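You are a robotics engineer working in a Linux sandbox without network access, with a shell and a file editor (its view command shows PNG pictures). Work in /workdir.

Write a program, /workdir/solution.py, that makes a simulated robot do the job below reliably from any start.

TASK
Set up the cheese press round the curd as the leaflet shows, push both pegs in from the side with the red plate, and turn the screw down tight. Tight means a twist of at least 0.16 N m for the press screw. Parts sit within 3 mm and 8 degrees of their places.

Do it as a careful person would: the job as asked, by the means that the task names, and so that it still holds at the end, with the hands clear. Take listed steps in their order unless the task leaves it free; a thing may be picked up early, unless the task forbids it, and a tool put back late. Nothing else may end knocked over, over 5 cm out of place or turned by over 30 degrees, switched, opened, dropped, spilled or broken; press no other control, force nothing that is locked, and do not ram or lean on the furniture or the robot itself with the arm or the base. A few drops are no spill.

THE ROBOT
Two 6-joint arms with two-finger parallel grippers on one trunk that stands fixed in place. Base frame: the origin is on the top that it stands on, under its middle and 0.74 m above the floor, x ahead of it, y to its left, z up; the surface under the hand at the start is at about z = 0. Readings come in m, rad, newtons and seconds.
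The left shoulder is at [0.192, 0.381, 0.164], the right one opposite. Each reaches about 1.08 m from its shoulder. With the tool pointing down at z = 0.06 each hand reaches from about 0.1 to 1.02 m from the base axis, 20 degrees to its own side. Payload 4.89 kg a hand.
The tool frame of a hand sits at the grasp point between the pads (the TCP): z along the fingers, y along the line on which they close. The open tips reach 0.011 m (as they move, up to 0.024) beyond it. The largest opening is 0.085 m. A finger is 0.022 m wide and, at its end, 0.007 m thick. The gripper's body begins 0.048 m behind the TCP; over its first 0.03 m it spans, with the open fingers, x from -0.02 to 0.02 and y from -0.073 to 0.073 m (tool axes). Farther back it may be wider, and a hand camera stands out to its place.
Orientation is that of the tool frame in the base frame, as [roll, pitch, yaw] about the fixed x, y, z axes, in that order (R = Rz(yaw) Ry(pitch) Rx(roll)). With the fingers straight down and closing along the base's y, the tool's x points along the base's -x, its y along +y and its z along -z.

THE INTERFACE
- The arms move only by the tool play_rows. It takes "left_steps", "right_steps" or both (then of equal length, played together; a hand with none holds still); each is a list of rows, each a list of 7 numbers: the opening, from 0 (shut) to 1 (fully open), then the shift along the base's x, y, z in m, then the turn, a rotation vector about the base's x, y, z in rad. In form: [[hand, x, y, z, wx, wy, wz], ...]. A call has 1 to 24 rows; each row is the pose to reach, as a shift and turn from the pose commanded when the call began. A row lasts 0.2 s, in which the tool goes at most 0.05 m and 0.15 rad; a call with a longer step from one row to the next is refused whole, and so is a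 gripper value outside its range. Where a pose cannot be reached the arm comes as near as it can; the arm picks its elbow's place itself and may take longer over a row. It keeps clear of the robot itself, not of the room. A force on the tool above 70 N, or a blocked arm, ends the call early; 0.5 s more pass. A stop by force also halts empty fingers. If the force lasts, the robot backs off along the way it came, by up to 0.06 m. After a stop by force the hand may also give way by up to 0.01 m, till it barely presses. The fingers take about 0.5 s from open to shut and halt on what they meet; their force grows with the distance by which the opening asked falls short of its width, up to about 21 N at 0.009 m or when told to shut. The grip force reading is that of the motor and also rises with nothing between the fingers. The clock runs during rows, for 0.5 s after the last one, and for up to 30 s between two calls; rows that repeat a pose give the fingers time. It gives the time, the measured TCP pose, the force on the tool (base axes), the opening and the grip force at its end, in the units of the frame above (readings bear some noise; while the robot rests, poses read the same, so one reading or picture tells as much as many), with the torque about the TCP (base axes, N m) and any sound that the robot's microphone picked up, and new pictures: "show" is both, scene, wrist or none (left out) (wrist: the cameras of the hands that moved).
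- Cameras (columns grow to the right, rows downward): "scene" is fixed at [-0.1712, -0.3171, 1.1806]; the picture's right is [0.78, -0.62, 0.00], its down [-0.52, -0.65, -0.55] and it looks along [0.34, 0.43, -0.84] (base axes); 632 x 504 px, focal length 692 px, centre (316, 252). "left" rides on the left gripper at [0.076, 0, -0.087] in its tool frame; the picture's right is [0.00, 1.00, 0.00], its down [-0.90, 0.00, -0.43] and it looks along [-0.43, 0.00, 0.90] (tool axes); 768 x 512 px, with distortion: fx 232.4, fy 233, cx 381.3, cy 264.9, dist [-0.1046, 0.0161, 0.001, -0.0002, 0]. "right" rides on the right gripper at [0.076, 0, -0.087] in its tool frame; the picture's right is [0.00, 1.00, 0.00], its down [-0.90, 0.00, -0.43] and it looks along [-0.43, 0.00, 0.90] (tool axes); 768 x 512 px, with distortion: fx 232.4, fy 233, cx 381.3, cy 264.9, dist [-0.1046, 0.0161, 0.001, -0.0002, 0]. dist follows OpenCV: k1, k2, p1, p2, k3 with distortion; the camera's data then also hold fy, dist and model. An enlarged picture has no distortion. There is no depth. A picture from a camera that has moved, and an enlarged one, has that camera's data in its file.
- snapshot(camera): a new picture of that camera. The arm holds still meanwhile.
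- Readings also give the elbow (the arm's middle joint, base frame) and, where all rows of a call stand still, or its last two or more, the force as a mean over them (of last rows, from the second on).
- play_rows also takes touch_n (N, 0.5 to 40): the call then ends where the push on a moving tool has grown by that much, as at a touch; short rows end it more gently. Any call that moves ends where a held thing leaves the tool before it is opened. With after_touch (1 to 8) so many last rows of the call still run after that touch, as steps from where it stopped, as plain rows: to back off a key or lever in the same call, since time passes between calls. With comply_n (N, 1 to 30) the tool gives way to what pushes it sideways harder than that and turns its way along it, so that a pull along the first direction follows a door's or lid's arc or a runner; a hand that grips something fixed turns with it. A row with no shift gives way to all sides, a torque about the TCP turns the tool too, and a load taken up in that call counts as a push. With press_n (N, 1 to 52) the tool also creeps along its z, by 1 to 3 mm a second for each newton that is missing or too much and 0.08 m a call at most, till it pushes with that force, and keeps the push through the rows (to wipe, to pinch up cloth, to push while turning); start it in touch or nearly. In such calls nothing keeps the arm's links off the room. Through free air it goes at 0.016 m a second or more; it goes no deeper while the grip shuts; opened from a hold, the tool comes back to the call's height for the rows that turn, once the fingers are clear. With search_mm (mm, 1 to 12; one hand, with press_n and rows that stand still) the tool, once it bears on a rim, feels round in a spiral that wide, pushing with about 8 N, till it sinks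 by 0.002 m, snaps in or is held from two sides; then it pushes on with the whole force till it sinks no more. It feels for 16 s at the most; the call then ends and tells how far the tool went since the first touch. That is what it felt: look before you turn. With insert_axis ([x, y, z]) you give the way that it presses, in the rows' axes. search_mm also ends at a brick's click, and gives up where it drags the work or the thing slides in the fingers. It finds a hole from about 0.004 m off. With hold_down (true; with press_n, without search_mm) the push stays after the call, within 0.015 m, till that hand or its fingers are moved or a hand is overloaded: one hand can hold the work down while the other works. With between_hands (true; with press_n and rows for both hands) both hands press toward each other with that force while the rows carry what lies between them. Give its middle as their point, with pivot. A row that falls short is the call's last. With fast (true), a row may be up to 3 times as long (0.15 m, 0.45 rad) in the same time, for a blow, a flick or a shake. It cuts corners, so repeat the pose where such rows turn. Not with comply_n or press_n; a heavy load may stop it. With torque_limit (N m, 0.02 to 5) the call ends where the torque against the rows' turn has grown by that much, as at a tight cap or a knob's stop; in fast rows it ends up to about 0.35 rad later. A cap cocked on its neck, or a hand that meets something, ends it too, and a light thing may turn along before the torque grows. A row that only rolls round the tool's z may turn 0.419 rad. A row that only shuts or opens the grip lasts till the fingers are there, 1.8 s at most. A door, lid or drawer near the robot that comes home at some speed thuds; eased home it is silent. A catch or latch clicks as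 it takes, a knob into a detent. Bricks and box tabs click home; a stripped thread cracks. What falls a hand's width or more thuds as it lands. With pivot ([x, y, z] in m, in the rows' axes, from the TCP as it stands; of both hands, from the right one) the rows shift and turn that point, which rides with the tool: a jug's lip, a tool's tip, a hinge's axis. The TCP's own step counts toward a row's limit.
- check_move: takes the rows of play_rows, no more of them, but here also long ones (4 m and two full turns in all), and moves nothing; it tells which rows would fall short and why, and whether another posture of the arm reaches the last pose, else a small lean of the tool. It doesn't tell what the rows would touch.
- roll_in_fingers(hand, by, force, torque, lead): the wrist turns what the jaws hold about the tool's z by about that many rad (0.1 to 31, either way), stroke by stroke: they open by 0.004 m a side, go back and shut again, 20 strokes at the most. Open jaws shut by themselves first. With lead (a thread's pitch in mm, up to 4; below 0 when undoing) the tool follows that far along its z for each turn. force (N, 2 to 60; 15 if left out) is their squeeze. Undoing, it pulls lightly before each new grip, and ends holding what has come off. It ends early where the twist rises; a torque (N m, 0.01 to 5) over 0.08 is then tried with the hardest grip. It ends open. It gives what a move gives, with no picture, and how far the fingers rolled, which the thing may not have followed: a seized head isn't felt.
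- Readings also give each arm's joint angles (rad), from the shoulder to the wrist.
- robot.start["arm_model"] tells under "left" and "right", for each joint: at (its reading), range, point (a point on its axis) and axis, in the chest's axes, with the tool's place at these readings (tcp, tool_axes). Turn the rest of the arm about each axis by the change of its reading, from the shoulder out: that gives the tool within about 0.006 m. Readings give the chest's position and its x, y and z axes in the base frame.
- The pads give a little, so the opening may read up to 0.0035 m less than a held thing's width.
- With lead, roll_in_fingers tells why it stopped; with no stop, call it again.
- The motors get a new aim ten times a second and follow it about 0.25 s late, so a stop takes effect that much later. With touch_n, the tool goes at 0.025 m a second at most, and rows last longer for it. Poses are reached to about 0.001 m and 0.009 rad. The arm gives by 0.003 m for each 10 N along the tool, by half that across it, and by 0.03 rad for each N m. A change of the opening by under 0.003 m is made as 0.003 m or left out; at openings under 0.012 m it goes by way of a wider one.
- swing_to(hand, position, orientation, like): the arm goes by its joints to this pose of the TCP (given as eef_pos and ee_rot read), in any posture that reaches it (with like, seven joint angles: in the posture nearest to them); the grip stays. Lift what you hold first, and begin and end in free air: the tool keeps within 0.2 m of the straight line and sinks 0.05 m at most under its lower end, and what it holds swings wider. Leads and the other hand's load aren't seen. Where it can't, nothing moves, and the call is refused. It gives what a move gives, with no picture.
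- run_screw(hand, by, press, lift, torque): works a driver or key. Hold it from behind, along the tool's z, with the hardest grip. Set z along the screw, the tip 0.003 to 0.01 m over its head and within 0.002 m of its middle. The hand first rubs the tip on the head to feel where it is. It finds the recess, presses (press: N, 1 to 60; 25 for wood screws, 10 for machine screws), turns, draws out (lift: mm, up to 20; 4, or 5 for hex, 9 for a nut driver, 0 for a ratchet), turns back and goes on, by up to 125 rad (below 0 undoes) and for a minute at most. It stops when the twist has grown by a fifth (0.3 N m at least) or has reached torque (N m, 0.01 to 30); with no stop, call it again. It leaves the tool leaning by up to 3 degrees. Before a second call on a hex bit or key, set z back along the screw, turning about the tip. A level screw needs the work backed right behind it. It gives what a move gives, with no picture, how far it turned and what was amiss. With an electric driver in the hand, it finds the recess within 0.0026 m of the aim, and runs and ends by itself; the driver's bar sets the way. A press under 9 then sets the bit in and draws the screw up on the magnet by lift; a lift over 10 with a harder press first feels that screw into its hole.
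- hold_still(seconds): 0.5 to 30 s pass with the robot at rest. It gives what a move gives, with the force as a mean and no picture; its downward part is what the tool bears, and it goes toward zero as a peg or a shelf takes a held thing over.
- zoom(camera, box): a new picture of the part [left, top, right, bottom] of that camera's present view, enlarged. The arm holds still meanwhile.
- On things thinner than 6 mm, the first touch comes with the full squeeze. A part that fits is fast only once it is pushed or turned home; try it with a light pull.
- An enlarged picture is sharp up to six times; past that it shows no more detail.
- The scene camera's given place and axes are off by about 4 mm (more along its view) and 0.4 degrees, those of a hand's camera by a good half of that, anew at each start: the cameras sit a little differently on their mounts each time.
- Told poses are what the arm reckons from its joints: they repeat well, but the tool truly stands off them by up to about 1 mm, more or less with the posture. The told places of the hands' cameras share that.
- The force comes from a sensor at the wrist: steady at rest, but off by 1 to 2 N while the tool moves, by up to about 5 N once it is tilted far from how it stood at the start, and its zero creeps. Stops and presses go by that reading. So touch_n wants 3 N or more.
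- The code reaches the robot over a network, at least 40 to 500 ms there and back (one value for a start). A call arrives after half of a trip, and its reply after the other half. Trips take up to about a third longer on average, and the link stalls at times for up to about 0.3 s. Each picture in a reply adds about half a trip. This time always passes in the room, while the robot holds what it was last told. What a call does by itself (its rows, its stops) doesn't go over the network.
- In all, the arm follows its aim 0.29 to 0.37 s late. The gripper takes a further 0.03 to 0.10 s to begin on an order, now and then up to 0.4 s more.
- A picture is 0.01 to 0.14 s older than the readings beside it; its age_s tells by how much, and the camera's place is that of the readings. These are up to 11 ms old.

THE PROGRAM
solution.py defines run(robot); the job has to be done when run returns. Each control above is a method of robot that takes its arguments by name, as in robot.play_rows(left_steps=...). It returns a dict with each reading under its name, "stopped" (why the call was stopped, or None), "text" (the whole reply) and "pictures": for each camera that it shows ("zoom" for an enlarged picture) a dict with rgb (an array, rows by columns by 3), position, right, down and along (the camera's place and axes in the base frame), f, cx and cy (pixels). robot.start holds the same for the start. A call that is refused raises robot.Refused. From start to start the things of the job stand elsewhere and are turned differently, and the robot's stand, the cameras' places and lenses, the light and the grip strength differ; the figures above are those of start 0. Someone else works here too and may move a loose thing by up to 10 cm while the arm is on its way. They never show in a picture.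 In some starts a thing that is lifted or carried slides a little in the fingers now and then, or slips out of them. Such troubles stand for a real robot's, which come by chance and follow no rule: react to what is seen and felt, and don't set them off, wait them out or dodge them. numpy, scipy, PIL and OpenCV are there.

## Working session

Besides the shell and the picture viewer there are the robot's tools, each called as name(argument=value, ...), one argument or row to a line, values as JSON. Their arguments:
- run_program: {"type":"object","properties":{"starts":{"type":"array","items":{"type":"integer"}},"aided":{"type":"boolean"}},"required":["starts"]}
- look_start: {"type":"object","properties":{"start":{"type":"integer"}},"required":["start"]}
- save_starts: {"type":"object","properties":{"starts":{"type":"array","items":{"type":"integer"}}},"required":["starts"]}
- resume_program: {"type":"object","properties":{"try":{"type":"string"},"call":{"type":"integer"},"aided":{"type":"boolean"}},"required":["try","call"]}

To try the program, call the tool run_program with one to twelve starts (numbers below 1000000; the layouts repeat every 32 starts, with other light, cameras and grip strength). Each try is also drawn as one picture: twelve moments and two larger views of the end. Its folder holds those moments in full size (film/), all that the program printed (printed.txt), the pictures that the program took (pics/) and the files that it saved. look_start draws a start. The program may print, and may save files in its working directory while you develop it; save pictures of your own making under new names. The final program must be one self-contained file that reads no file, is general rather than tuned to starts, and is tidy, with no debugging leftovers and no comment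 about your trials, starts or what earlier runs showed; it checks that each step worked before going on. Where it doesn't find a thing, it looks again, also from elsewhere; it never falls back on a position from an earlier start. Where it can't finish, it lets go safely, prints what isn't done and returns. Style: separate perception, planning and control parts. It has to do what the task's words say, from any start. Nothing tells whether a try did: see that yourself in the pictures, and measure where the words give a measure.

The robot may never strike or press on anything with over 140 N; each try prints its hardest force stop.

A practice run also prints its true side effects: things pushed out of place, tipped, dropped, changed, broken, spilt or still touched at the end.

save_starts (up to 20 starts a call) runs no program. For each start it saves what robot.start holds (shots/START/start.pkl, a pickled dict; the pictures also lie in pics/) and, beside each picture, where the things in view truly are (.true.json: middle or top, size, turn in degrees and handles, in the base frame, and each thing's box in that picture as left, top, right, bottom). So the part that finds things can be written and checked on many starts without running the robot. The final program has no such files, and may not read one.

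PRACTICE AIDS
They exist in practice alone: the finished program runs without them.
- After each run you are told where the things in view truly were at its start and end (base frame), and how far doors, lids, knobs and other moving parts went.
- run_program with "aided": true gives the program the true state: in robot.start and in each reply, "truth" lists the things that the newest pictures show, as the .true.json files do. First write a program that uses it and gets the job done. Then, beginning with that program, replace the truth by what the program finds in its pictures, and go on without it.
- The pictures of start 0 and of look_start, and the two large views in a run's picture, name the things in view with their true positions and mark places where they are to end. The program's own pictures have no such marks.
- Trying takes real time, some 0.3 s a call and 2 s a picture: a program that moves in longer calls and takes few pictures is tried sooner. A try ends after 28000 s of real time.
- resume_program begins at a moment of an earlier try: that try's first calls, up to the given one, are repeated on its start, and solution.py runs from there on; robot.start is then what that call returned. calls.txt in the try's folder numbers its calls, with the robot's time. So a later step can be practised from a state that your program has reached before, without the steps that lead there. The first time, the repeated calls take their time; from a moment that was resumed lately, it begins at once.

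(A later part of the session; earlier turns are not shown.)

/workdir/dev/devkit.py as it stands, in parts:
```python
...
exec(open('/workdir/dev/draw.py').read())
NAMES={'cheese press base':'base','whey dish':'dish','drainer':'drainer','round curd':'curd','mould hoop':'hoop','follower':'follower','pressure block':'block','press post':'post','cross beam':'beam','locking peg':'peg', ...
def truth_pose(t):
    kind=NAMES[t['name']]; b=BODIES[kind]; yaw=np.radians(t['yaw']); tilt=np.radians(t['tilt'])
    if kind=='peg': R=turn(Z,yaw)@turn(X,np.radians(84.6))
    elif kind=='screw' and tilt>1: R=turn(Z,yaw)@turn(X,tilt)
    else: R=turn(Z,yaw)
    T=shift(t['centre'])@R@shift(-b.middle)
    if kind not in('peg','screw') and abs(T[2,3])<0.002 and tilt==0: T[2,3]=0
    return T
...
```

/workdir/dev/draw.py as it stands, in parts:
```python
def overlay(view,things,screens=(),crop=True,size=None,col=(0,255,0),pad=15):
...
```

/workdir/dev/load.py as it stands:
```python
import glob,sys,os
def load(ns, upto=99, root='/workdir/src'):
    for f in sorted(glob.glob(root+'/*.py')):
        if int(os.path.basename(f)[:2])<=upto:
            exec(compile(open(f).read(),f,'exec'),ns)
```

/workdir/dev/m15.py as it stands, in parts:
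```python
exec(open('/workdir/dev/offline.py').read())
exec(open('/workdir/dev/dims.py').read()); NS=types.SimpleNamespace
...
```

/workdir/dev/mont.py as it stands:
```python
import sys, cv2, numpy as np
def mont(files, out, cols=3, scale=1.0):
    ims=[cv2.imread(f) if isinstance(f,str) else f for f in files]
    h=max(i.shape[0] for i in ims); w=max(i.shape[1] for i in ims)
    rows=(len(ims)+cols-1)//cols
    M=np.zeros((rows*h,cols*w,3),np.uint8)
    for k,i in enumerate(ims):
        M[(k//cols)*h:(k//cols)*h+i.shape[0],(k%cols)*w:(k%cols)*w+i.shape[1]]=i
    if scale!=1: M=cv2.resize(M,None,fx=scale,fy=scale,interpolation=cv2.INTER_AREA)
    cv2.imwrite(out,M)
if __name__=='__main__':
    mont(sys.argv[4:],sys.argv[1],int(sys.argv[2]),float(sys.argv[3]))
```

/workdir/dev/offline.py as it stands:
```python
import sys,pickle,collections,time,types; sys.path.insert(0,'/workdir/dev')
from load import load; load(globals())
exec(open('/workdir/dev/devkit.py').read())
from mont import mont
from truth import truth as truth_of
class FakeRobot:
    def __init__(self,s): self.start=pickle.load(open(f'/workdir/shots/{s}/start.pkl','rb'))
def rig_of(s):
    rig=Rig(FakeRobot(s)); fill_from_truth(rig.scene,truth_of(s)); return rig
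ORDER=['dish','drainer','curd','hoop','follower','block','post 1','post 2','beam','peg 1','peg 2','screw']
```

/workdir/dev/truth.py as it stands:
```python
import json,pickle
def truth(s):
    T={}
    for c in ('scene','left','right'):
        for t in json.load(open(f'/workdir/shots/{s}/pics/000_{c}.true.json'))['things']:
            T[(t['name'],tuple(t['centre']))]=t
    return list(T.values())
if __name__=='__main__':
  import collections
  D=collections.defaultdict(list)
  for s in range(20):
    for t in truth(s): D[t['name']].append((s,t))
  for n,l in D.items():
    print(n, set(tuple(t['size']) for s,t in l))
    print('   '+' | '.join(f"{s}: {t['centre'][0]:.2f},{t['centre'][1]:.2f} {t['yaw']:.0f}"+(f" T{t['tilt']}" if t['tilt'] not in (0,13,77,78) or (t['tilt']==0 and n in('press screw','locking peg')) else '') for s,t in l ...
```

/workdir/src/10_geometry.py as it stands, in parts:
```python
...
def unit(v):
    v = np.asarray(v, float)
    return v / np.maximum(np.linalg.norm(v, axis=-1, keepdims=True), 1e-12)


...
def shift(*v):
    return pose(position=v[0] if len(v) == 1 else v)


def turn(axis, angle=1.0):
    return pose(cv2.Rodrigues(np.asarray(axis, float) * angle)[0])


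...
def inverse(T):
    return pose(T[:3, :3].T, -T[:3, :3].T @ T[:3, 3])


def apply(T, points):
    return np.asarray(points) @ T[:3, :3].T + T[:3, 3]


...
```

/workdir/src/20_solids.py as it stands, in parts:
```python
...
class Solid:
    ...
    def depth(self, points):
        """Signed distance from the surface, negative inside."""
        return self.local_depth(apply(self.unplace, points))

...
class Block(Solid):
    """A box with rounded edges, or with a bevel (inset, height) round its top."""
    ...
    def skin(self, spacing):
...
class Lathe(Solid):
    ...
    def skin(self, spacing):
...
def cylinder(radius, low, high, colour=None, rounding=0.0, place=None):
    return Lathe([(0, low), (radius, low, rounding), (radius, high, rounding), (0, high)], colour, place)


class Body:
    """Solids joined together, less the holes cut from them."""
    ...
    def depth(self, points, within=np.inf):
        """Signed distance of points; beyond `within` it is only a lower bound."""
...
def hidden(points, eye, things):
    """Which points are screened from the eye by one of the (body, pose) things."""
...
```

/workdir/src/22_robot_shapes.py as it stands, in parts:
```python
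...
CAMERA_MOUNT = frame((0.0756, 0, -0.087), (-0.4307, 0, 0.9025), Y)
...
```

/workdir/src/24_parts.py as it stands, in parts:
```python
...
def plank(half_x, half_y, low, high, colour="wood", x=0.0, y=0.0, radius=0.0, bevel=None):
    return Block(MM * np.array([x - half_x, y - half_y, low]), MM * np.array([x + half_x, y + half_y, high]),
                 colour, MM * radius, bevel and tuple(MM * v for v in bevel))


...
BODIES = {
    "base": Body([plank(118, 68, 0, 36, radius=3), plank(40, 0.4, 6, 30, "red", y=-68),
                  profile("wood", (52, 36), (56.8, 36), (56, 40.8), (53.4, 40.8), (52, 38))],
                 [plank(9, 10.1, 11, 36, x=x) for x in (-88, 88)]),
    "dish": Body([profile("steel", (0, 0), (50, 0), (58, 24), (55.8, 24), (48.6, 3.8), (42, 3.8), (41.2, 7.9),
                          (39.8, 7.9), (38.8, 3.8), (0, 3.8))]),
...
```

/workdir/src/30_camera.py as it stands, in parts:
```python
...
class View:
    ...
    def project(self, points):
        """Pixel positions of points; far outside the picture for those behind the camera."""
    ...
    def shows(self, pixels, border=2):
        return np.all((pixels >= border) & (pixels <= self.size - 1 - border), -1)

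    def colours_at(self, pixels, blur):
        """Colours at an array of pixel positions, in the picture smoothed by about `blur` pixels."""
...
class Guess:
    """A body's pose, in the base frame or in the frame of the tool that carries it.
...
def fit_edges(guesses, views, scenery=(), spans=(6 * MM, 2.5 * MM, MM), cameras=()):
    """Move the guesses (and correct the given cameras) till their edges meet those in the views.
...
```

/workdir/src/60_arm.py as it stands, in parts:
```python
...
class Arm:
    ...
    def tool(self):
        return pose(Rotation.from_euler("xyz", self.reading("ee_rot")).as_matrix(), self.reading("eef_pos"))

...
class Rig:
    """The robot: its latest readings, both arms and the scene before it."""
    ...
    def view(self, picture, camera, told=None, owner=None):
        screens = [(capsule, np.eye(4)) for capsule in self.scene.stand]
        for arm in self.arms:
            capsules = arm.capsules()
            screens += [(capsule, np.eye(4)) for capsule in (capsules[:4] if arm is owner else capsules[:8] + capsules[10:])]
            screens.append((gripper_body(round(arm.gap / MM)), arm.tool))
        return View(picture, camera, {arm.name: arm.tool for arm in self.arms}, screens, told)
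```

View /workdir/viz/a.png

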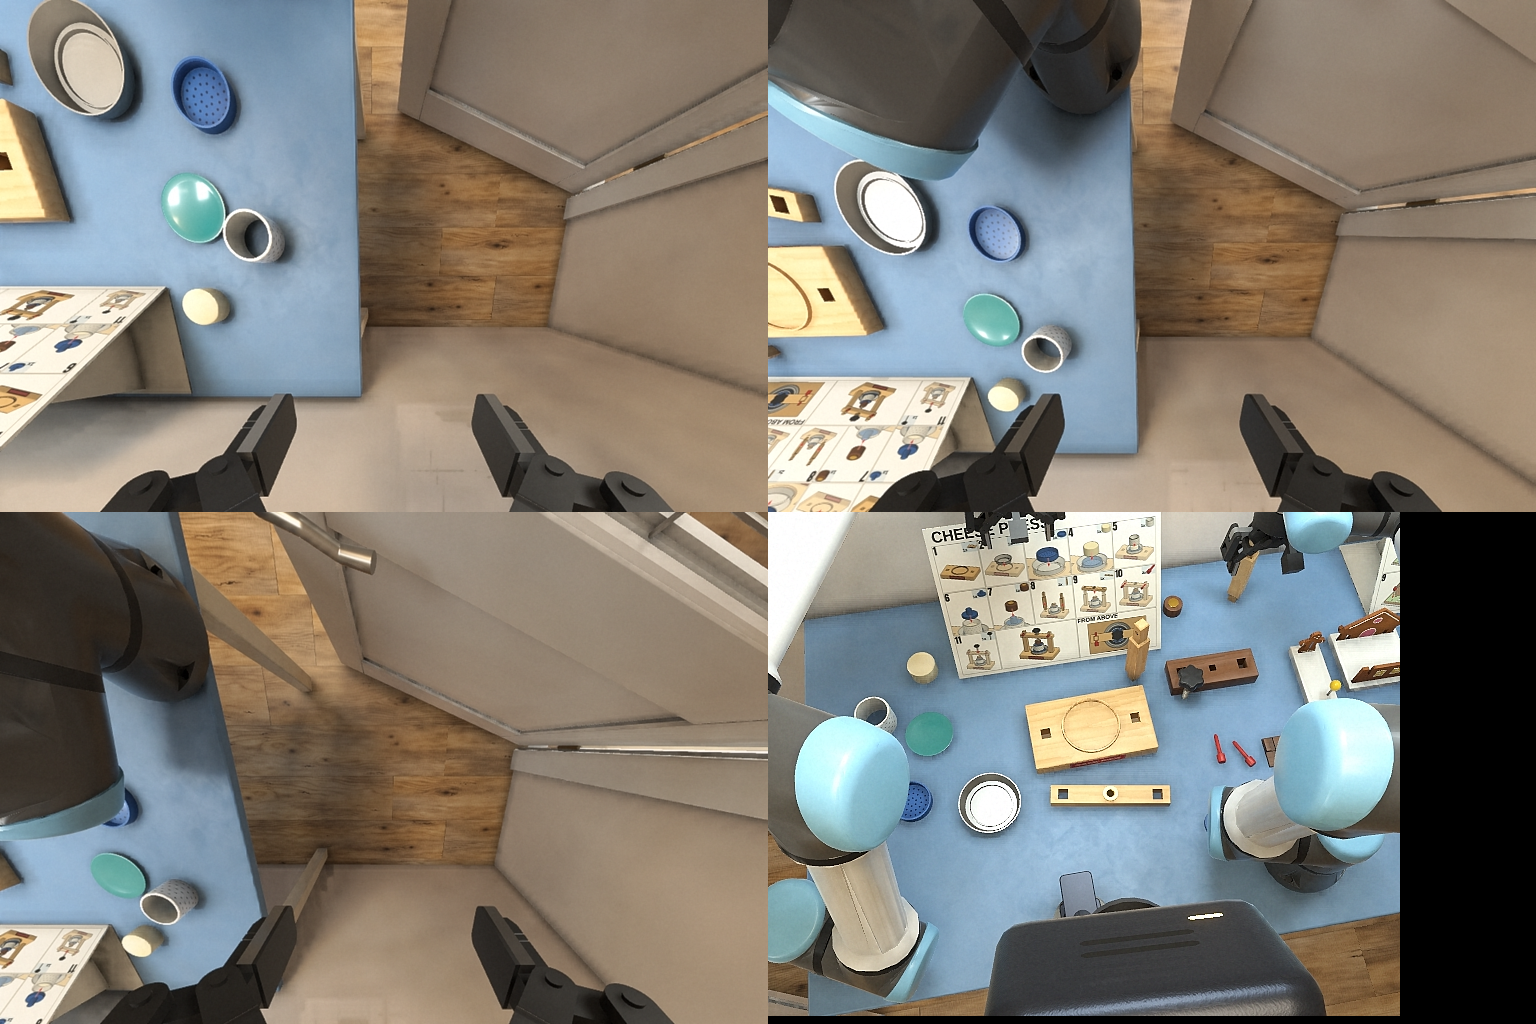

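```bash
cd /workdir
cat > dev/surv.py <<'E'
exec(open('/workdir/dev/offline.py').read())
SURV=(1,2,4,6,7,9,12,15,16,17,18,19)
def survey_of(s,run=None):
    out,tr=pickle.load(open(f'/workdir/runs/{run or "022_start%d"%s}/survey.pkl','rb')); rig=Rig(FakeRobot(s%32 if s%32<20 else 0)); views=[]
    for o in out:
        rig.state=o['state']; arm=[a for a in rig.arms if a.name==o['arm']][0]
        views.append(rig.view(o['picture'],arm.camera,arm.tool@CAMERA_MOUNT,arm))
    T=[]
    for t in tr:
        if not any(u['name']==t['name'] and np.linalg.norm(np.subtract(u['centre'],t['centre']))<0.01 for u in T): T.append(t)
    return rig,views,T
E
cat > dev/t.py <<'E'
exec(open('/workdir/dev/surv.py').read())
D=collections.defaultdict(list); TB=[]
for s in SURV:
    rig,views,tr=survey_of(s)
    th=[(BODIES[NAMES[t['name']]],truth_pose(t),NAMES[t['name']]) for t in tr if t['name'] in NAMES and not(t['name']=='press post' and t['tilt']>5)]
    for t in tr:
        T=shift(*t['centre'][:2],0)@turn(Z,np.radians(t.get('yaw',0)))
        if t['name']=='post holder': th.append((Body([plank(88,32,0,34,'brown')]),T,'holder'))
        if t['name']=='peg rest': th.append((Body([plank(34,30,0,6,'brown')]),T,'rest'))
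        if t['name']=='curd saucer': th.append((Body([cylinder(0.045,0,0.008,'green')]),T,'saucer'))
    sc=[(b,T) for b,T,k in th]
    for v in views:
        im=v.rgb.reshape(-1,3).astype(float)[::7]; m=(im[:,2]>im[:,0]*1.15)&(im[:,2]>60); tab=np.median(im[m],0); TB.append(tab)
        for b,T,k in th:
            p,n,c=b.skin(0.006); p=apply(T,p); n=n@T[:3,:3].T; px=v.project(p)
            ok=v.shows(px)&(np.sum(n*unit(v.eye-p),1)>0.3)&(b.depth(apply(inverse(T),p-0.0015*n))<0)
            if ok.sum()<5: continue
            ok[ok]=~hidden(p[ok]+0.001*n[ok],v.eye,sc+v.screens)
            if ok.sum()<5: continue
            col=v.colours_at(px[ok][None],0.7)[0]
            for cc in set(c[ok]): D[(k,cc)].append(np.log(col[c[ok]==cc]+10)-np.log(tab+10))
        g=np.random.rand(3000,3)*[0.75,1.0,0]+[-0.05,-0.55,0]; g=g[np.min([b.depth(apply(inverse(T),g)) for b,T in sc],0)>0.004]; g=g[(g[:,0]<0.5)&(g[:,1]>-0.3)]; px=v.project(g); ok=v.shows(px); ok[ok]=~hidden(g[ok]+0.001*Z,v.eye,sc+v.screens)
        if ok.any(): D[('table','table')].append(np.log(v.colours_at(px[ok][None],0.7)[0]+10)-np.log(tab+10))
D={k:np.vstack(v) for k,v in D.items()}; pickle.dump(D,open('/workdir/dev/cols.pkl','wb'))
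TB=np.array(TB); print('table',np.percentile(TB,[0,5,50,95,100],axis=0))
ims=[]
for k,L in sorted(D.items()):
    u=L[:,0]-L[:,2]; vv=L[:,1]-(L[:,0]+L[:,2])/2; w=L.mean(1)
    print(k,len(L),*[np.round(np.percentile(a,[5,25,50,75,95]),2) for a in (u,vv,w)])
    A=np.histogram2d(vv,u,bins=(100,200),range=((-.7,.4),(-1,2.4)))[0]; B=np.histogram2d(w,u,bins=(100,200),range=((-2.2,1),(-1,2.4)))[0]
    im=np.vstack([A[::-1]/A.max(),B[::-1]/B.max()])**0.4*255; im=cv2.cvtColor(cv2.resize(im,None,fx=1.6,fy=1.6).astype(np.uint8),cv2.COLOR_GRAY2BGR)
    for x in (0,1,2): im[:,int((x+1)/3.4*320)]=(0,90,0)
    im[int(.4/1.1*160)]=(0,90,0); im[160+int(1/3.2*160)]=(0,90,0); im[160]=(0,0,160)
    cv2.putText(im,'%s %s'%k,(2,14),0,0.5,(0,255,255)); ims.append(im)
mont(ims,'/workdir/viz/a.png',5)
E
time python dev/t.py
```

```text
table [[ 98.  125.  149. ]
 [113.4 138.2 162. ]
 [134.  162.  188. ]
 [158.8 187.8 218. ]
 [175.  203.  234. ]]
('base', np.str_('red')) 1113 [0.15 0.54 0.72 0.9  1.06] [-0.38 -0.21 -0.17 -0.11 -0.03] [-0.96 -0.75 -0.62 -0.5  -0.29]
('base', np.str_('wood')) 134384 [0.4  0.58 0.68 0.76 0.89] [-0.    0.06  0.08  0.09  0.12] [-0.47  0.17  0.24  0.29  0.35]
('beam', np.str_('brass')) 1989 [0.35 0.62 1.   1.41 1.73] [-0.    0.06  0.17  0.25  0.31] [-1.17 -0.42 -0.03  0.21  0.36]
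('beam', np.str_('wood')) 22111 [0.25 0.55 0.66 0.76 0.89] [-0.03  0.04  0.07  0.09  0.12] [-0.63 -0.06  0.22  0.27  0.33]
('block', np.str_('brass')) 1786 [0.36 0.74 1.03 1.3  1.5 ] [-0.03  0.04  0.18  0.26  0.29] [-0.55 -0.33 -0.11  0.18  0.39]
('block', np.str_('brown')) 3735 [0.05 0.43 0.69 0.82 0.97] [-0.09 -0.07 -0.05 -0.03  0.01] [-1.2  -0.97 -0.46 -0.24  0.05]
('curd', np.str_('cream')) 13886 [0.15 0.42 0.5  0.55 0.62] [0.   0.03 0.04 0.05 0.07] [-0.48 -0.18  0.23  0.31  0.38]
('dish', np.str_('steel')) 42209 [0.11 0.33 0.43 0.49 0.55] [-0.02 -0.01 -0.    0.01  0.02] [-0.62 -0.32 -0.06  0.24  0.46]
('drainer', np.str_('blue')) 21378 [-0.76 -0.6  -0.49 -0.27  0.02] [-0.07 -0.04 -0.02 -0.    0.03] [-1.13 -0.77 -0.51 -0.32  0.04]
('follower', np.str_('blue')) 8708 [-0.59 -0.45 -0.34 -0.19 -0.03] [-0.06 -0.04 -0.02 -0.01  0.01] [-0.81 -0.34 -0.15 -0.04  0.07]
('holder', np.str_('brown')) 49131 [0.13 0.71 0.84 0.93 1.02] [-0.09 -0.05 -0.04 -0.03 -0.02] [-1.2  -0.67 -0.34 -0.26 -0.13]
('hoop', np.str_('white')) 23015 [0.14 0.28 0.33 0.38 0.44] [-0.03 -0.01 -0.01  0.    0.01] [-0.55 -0.28 -0.11  0.06  0.32]
('peg', np.str_('red')) 6625 [-0.01  0.44  0.88  1.13  1.35] [-0.48 -0.41 -0.34 -0.19 -0.01] [-0.81 -0.47 -0.3  -0.15  0.06]
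('post', np.str_('wood')) 28092 [0.33 0.77 0.88 0.95 1.05] [-0.02  0.02  0.05  0.06  0.08] [-0.56 -0.3  -0.21 -0.12  0.16]
('rest', np.str_('brown')) 13217 [0.08 0.68 0.76 0.84 0.93] [-0.07 -0.05 -0.04 -0.03 -0.02] [-0.98 -0.53 -0.39 -0.29 -0.15]
('saucer', np.str_('green')) 5680 [-0.42 -0.32 -0.24 -0.15  0.17] [0.05 0.23 0.31 0.35 0.4 ] [-0.45 -0.33 -0.26 -0.13  0.19]
('screw', np.str_('black')) 5066 [-0.04  0.08  0.23  0.36  0.48] [-0.06 -0.04 -0.02 -0.01 -0.  ] [-1.4  -1.19 -0.99 -0.66 -0.14]
('screw', np.str_('steel')) 2848 [0.   0.17 0.31 0.39 0.47] [-0.03 -0.02 -0.01 -0.01  0.  ] [-0.83 -0.43 -0.29 -0.14  0.14]
('table', 'table') 102232 [-0.09 -0.03  0.01  0.04  0.13] [-0.02 -0.01 -0.    0.    0.02] [-0.33 -0.06  0.04  0.12  0.2 ]
real	0m19.168s
user	0m30.406s
sys	0m0.261s
```

View /workdir/viz/a.png

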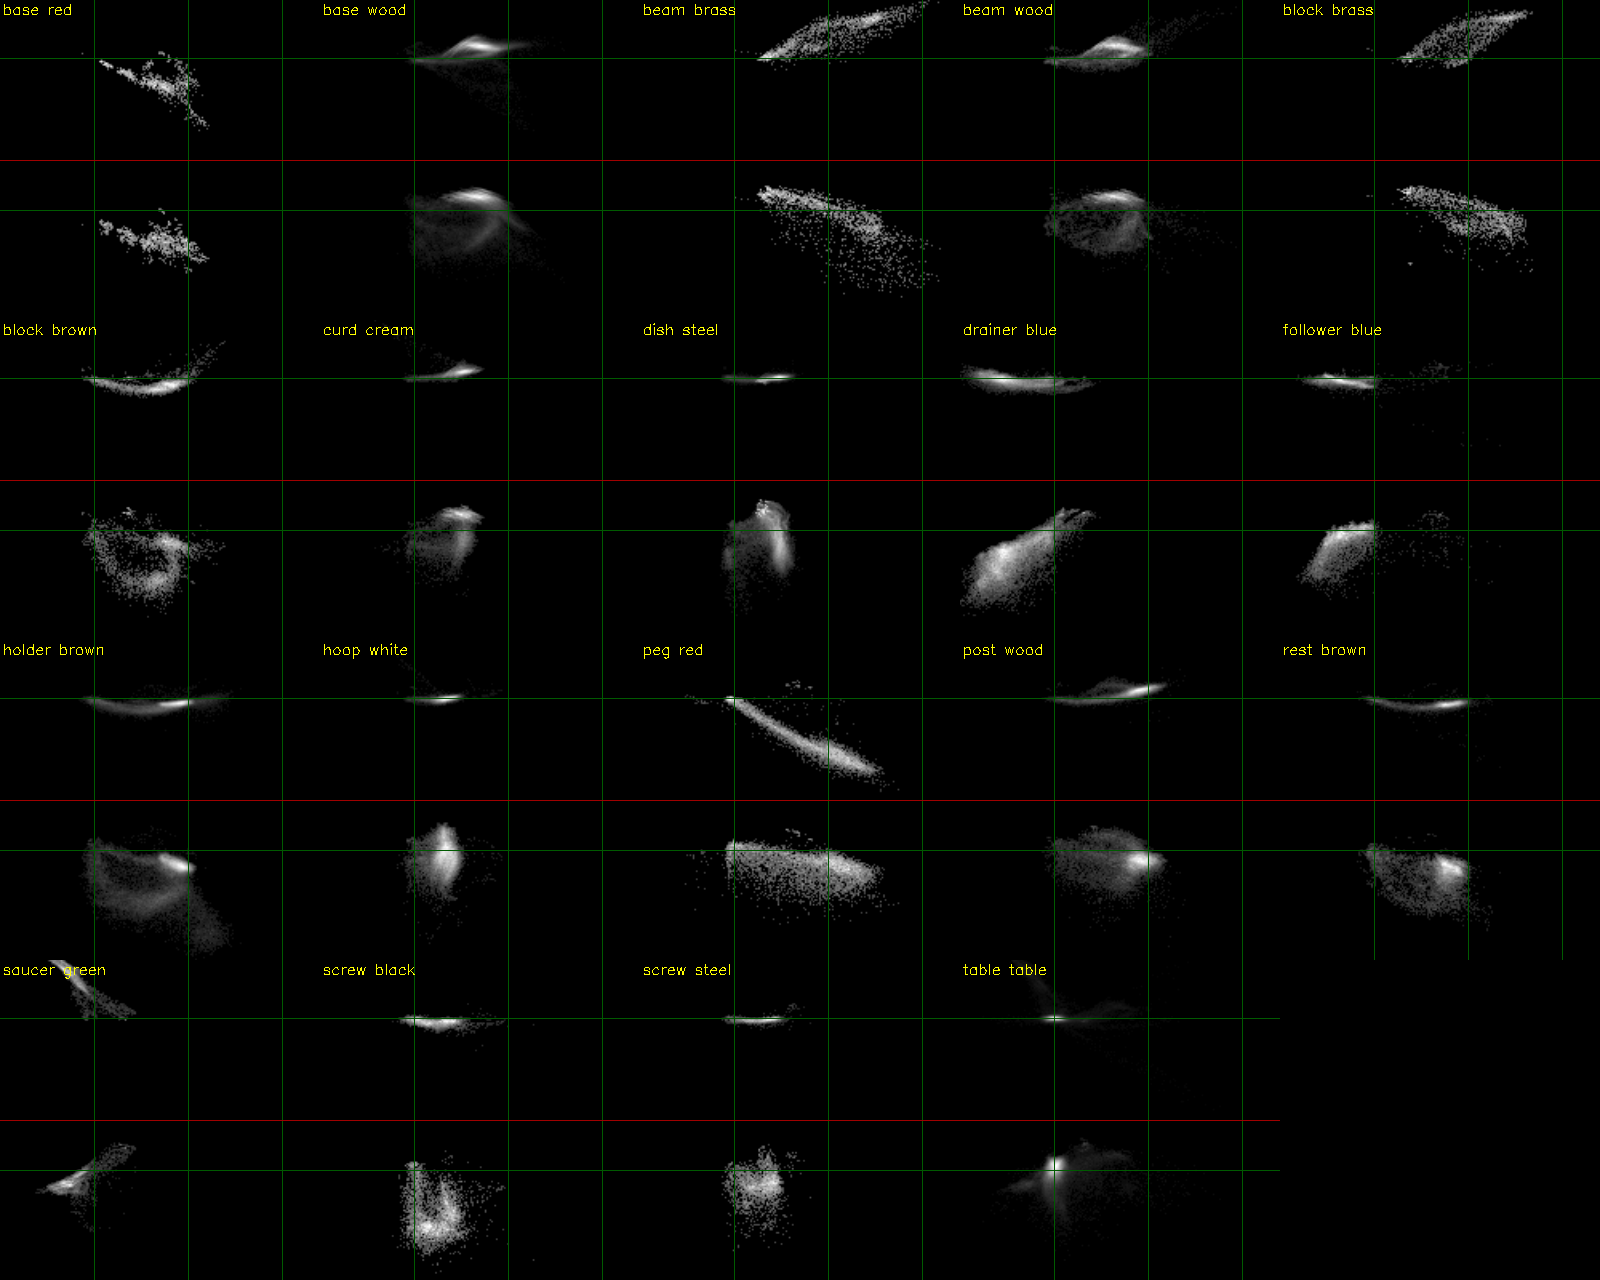

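```bash
cd /workdir && cat > dev/t.py <<'E'
exec(open('/workdir/dev/surv.py').read())
rig,views,tr=survey_of(17); ims=[]
a=np.radians(63.2)
LEAF=Body([Block((-0.21,0,-0.002),(0.21,0.297,0),'paper',place=shift(0,-0.0965,0)@turn(X,a))],spacing=0.008)
def T_(t): return shift(*t['centre'][:2],0)@turn(Z,np.radians(t['yaw']))
t=[t for t in tr if t['name']=='leaflet' and t['centre'][1]>-0.3][0]
g=Guess(LEAF,T_(t),[0.01,0.01,0.003,0.1,0.01,0.02]); fit_edges([g],views,spans=(0.012,0.006,0.003,0.0015),cameras=[a.camera for a in rig.arms]); print(np.round(g.moved,4),g.support)
for i in (2,4,9,11): ims.append(overlay(views[i],[(LEAF,g.T)],size=(600,400),pad=60))
v=loadview if 0 else None
rig,views,tr=survey_of(1); t=[t for t in tr if t['name']=='peg rest'][0]
REST=Body([plank(34,30,0,14)])
for i in (10,11): ims.append(overlay(views[i],[(REST,T_(t))],size=(600,400),pad=10))
mont(ims,'/workdir/viz/a.png',3)
E
python dev/t.py
```

```text
[ 0.0027  0.0011  0.0011 -0.0018  0.0456 -0.0023] 0.8818025038532619
```

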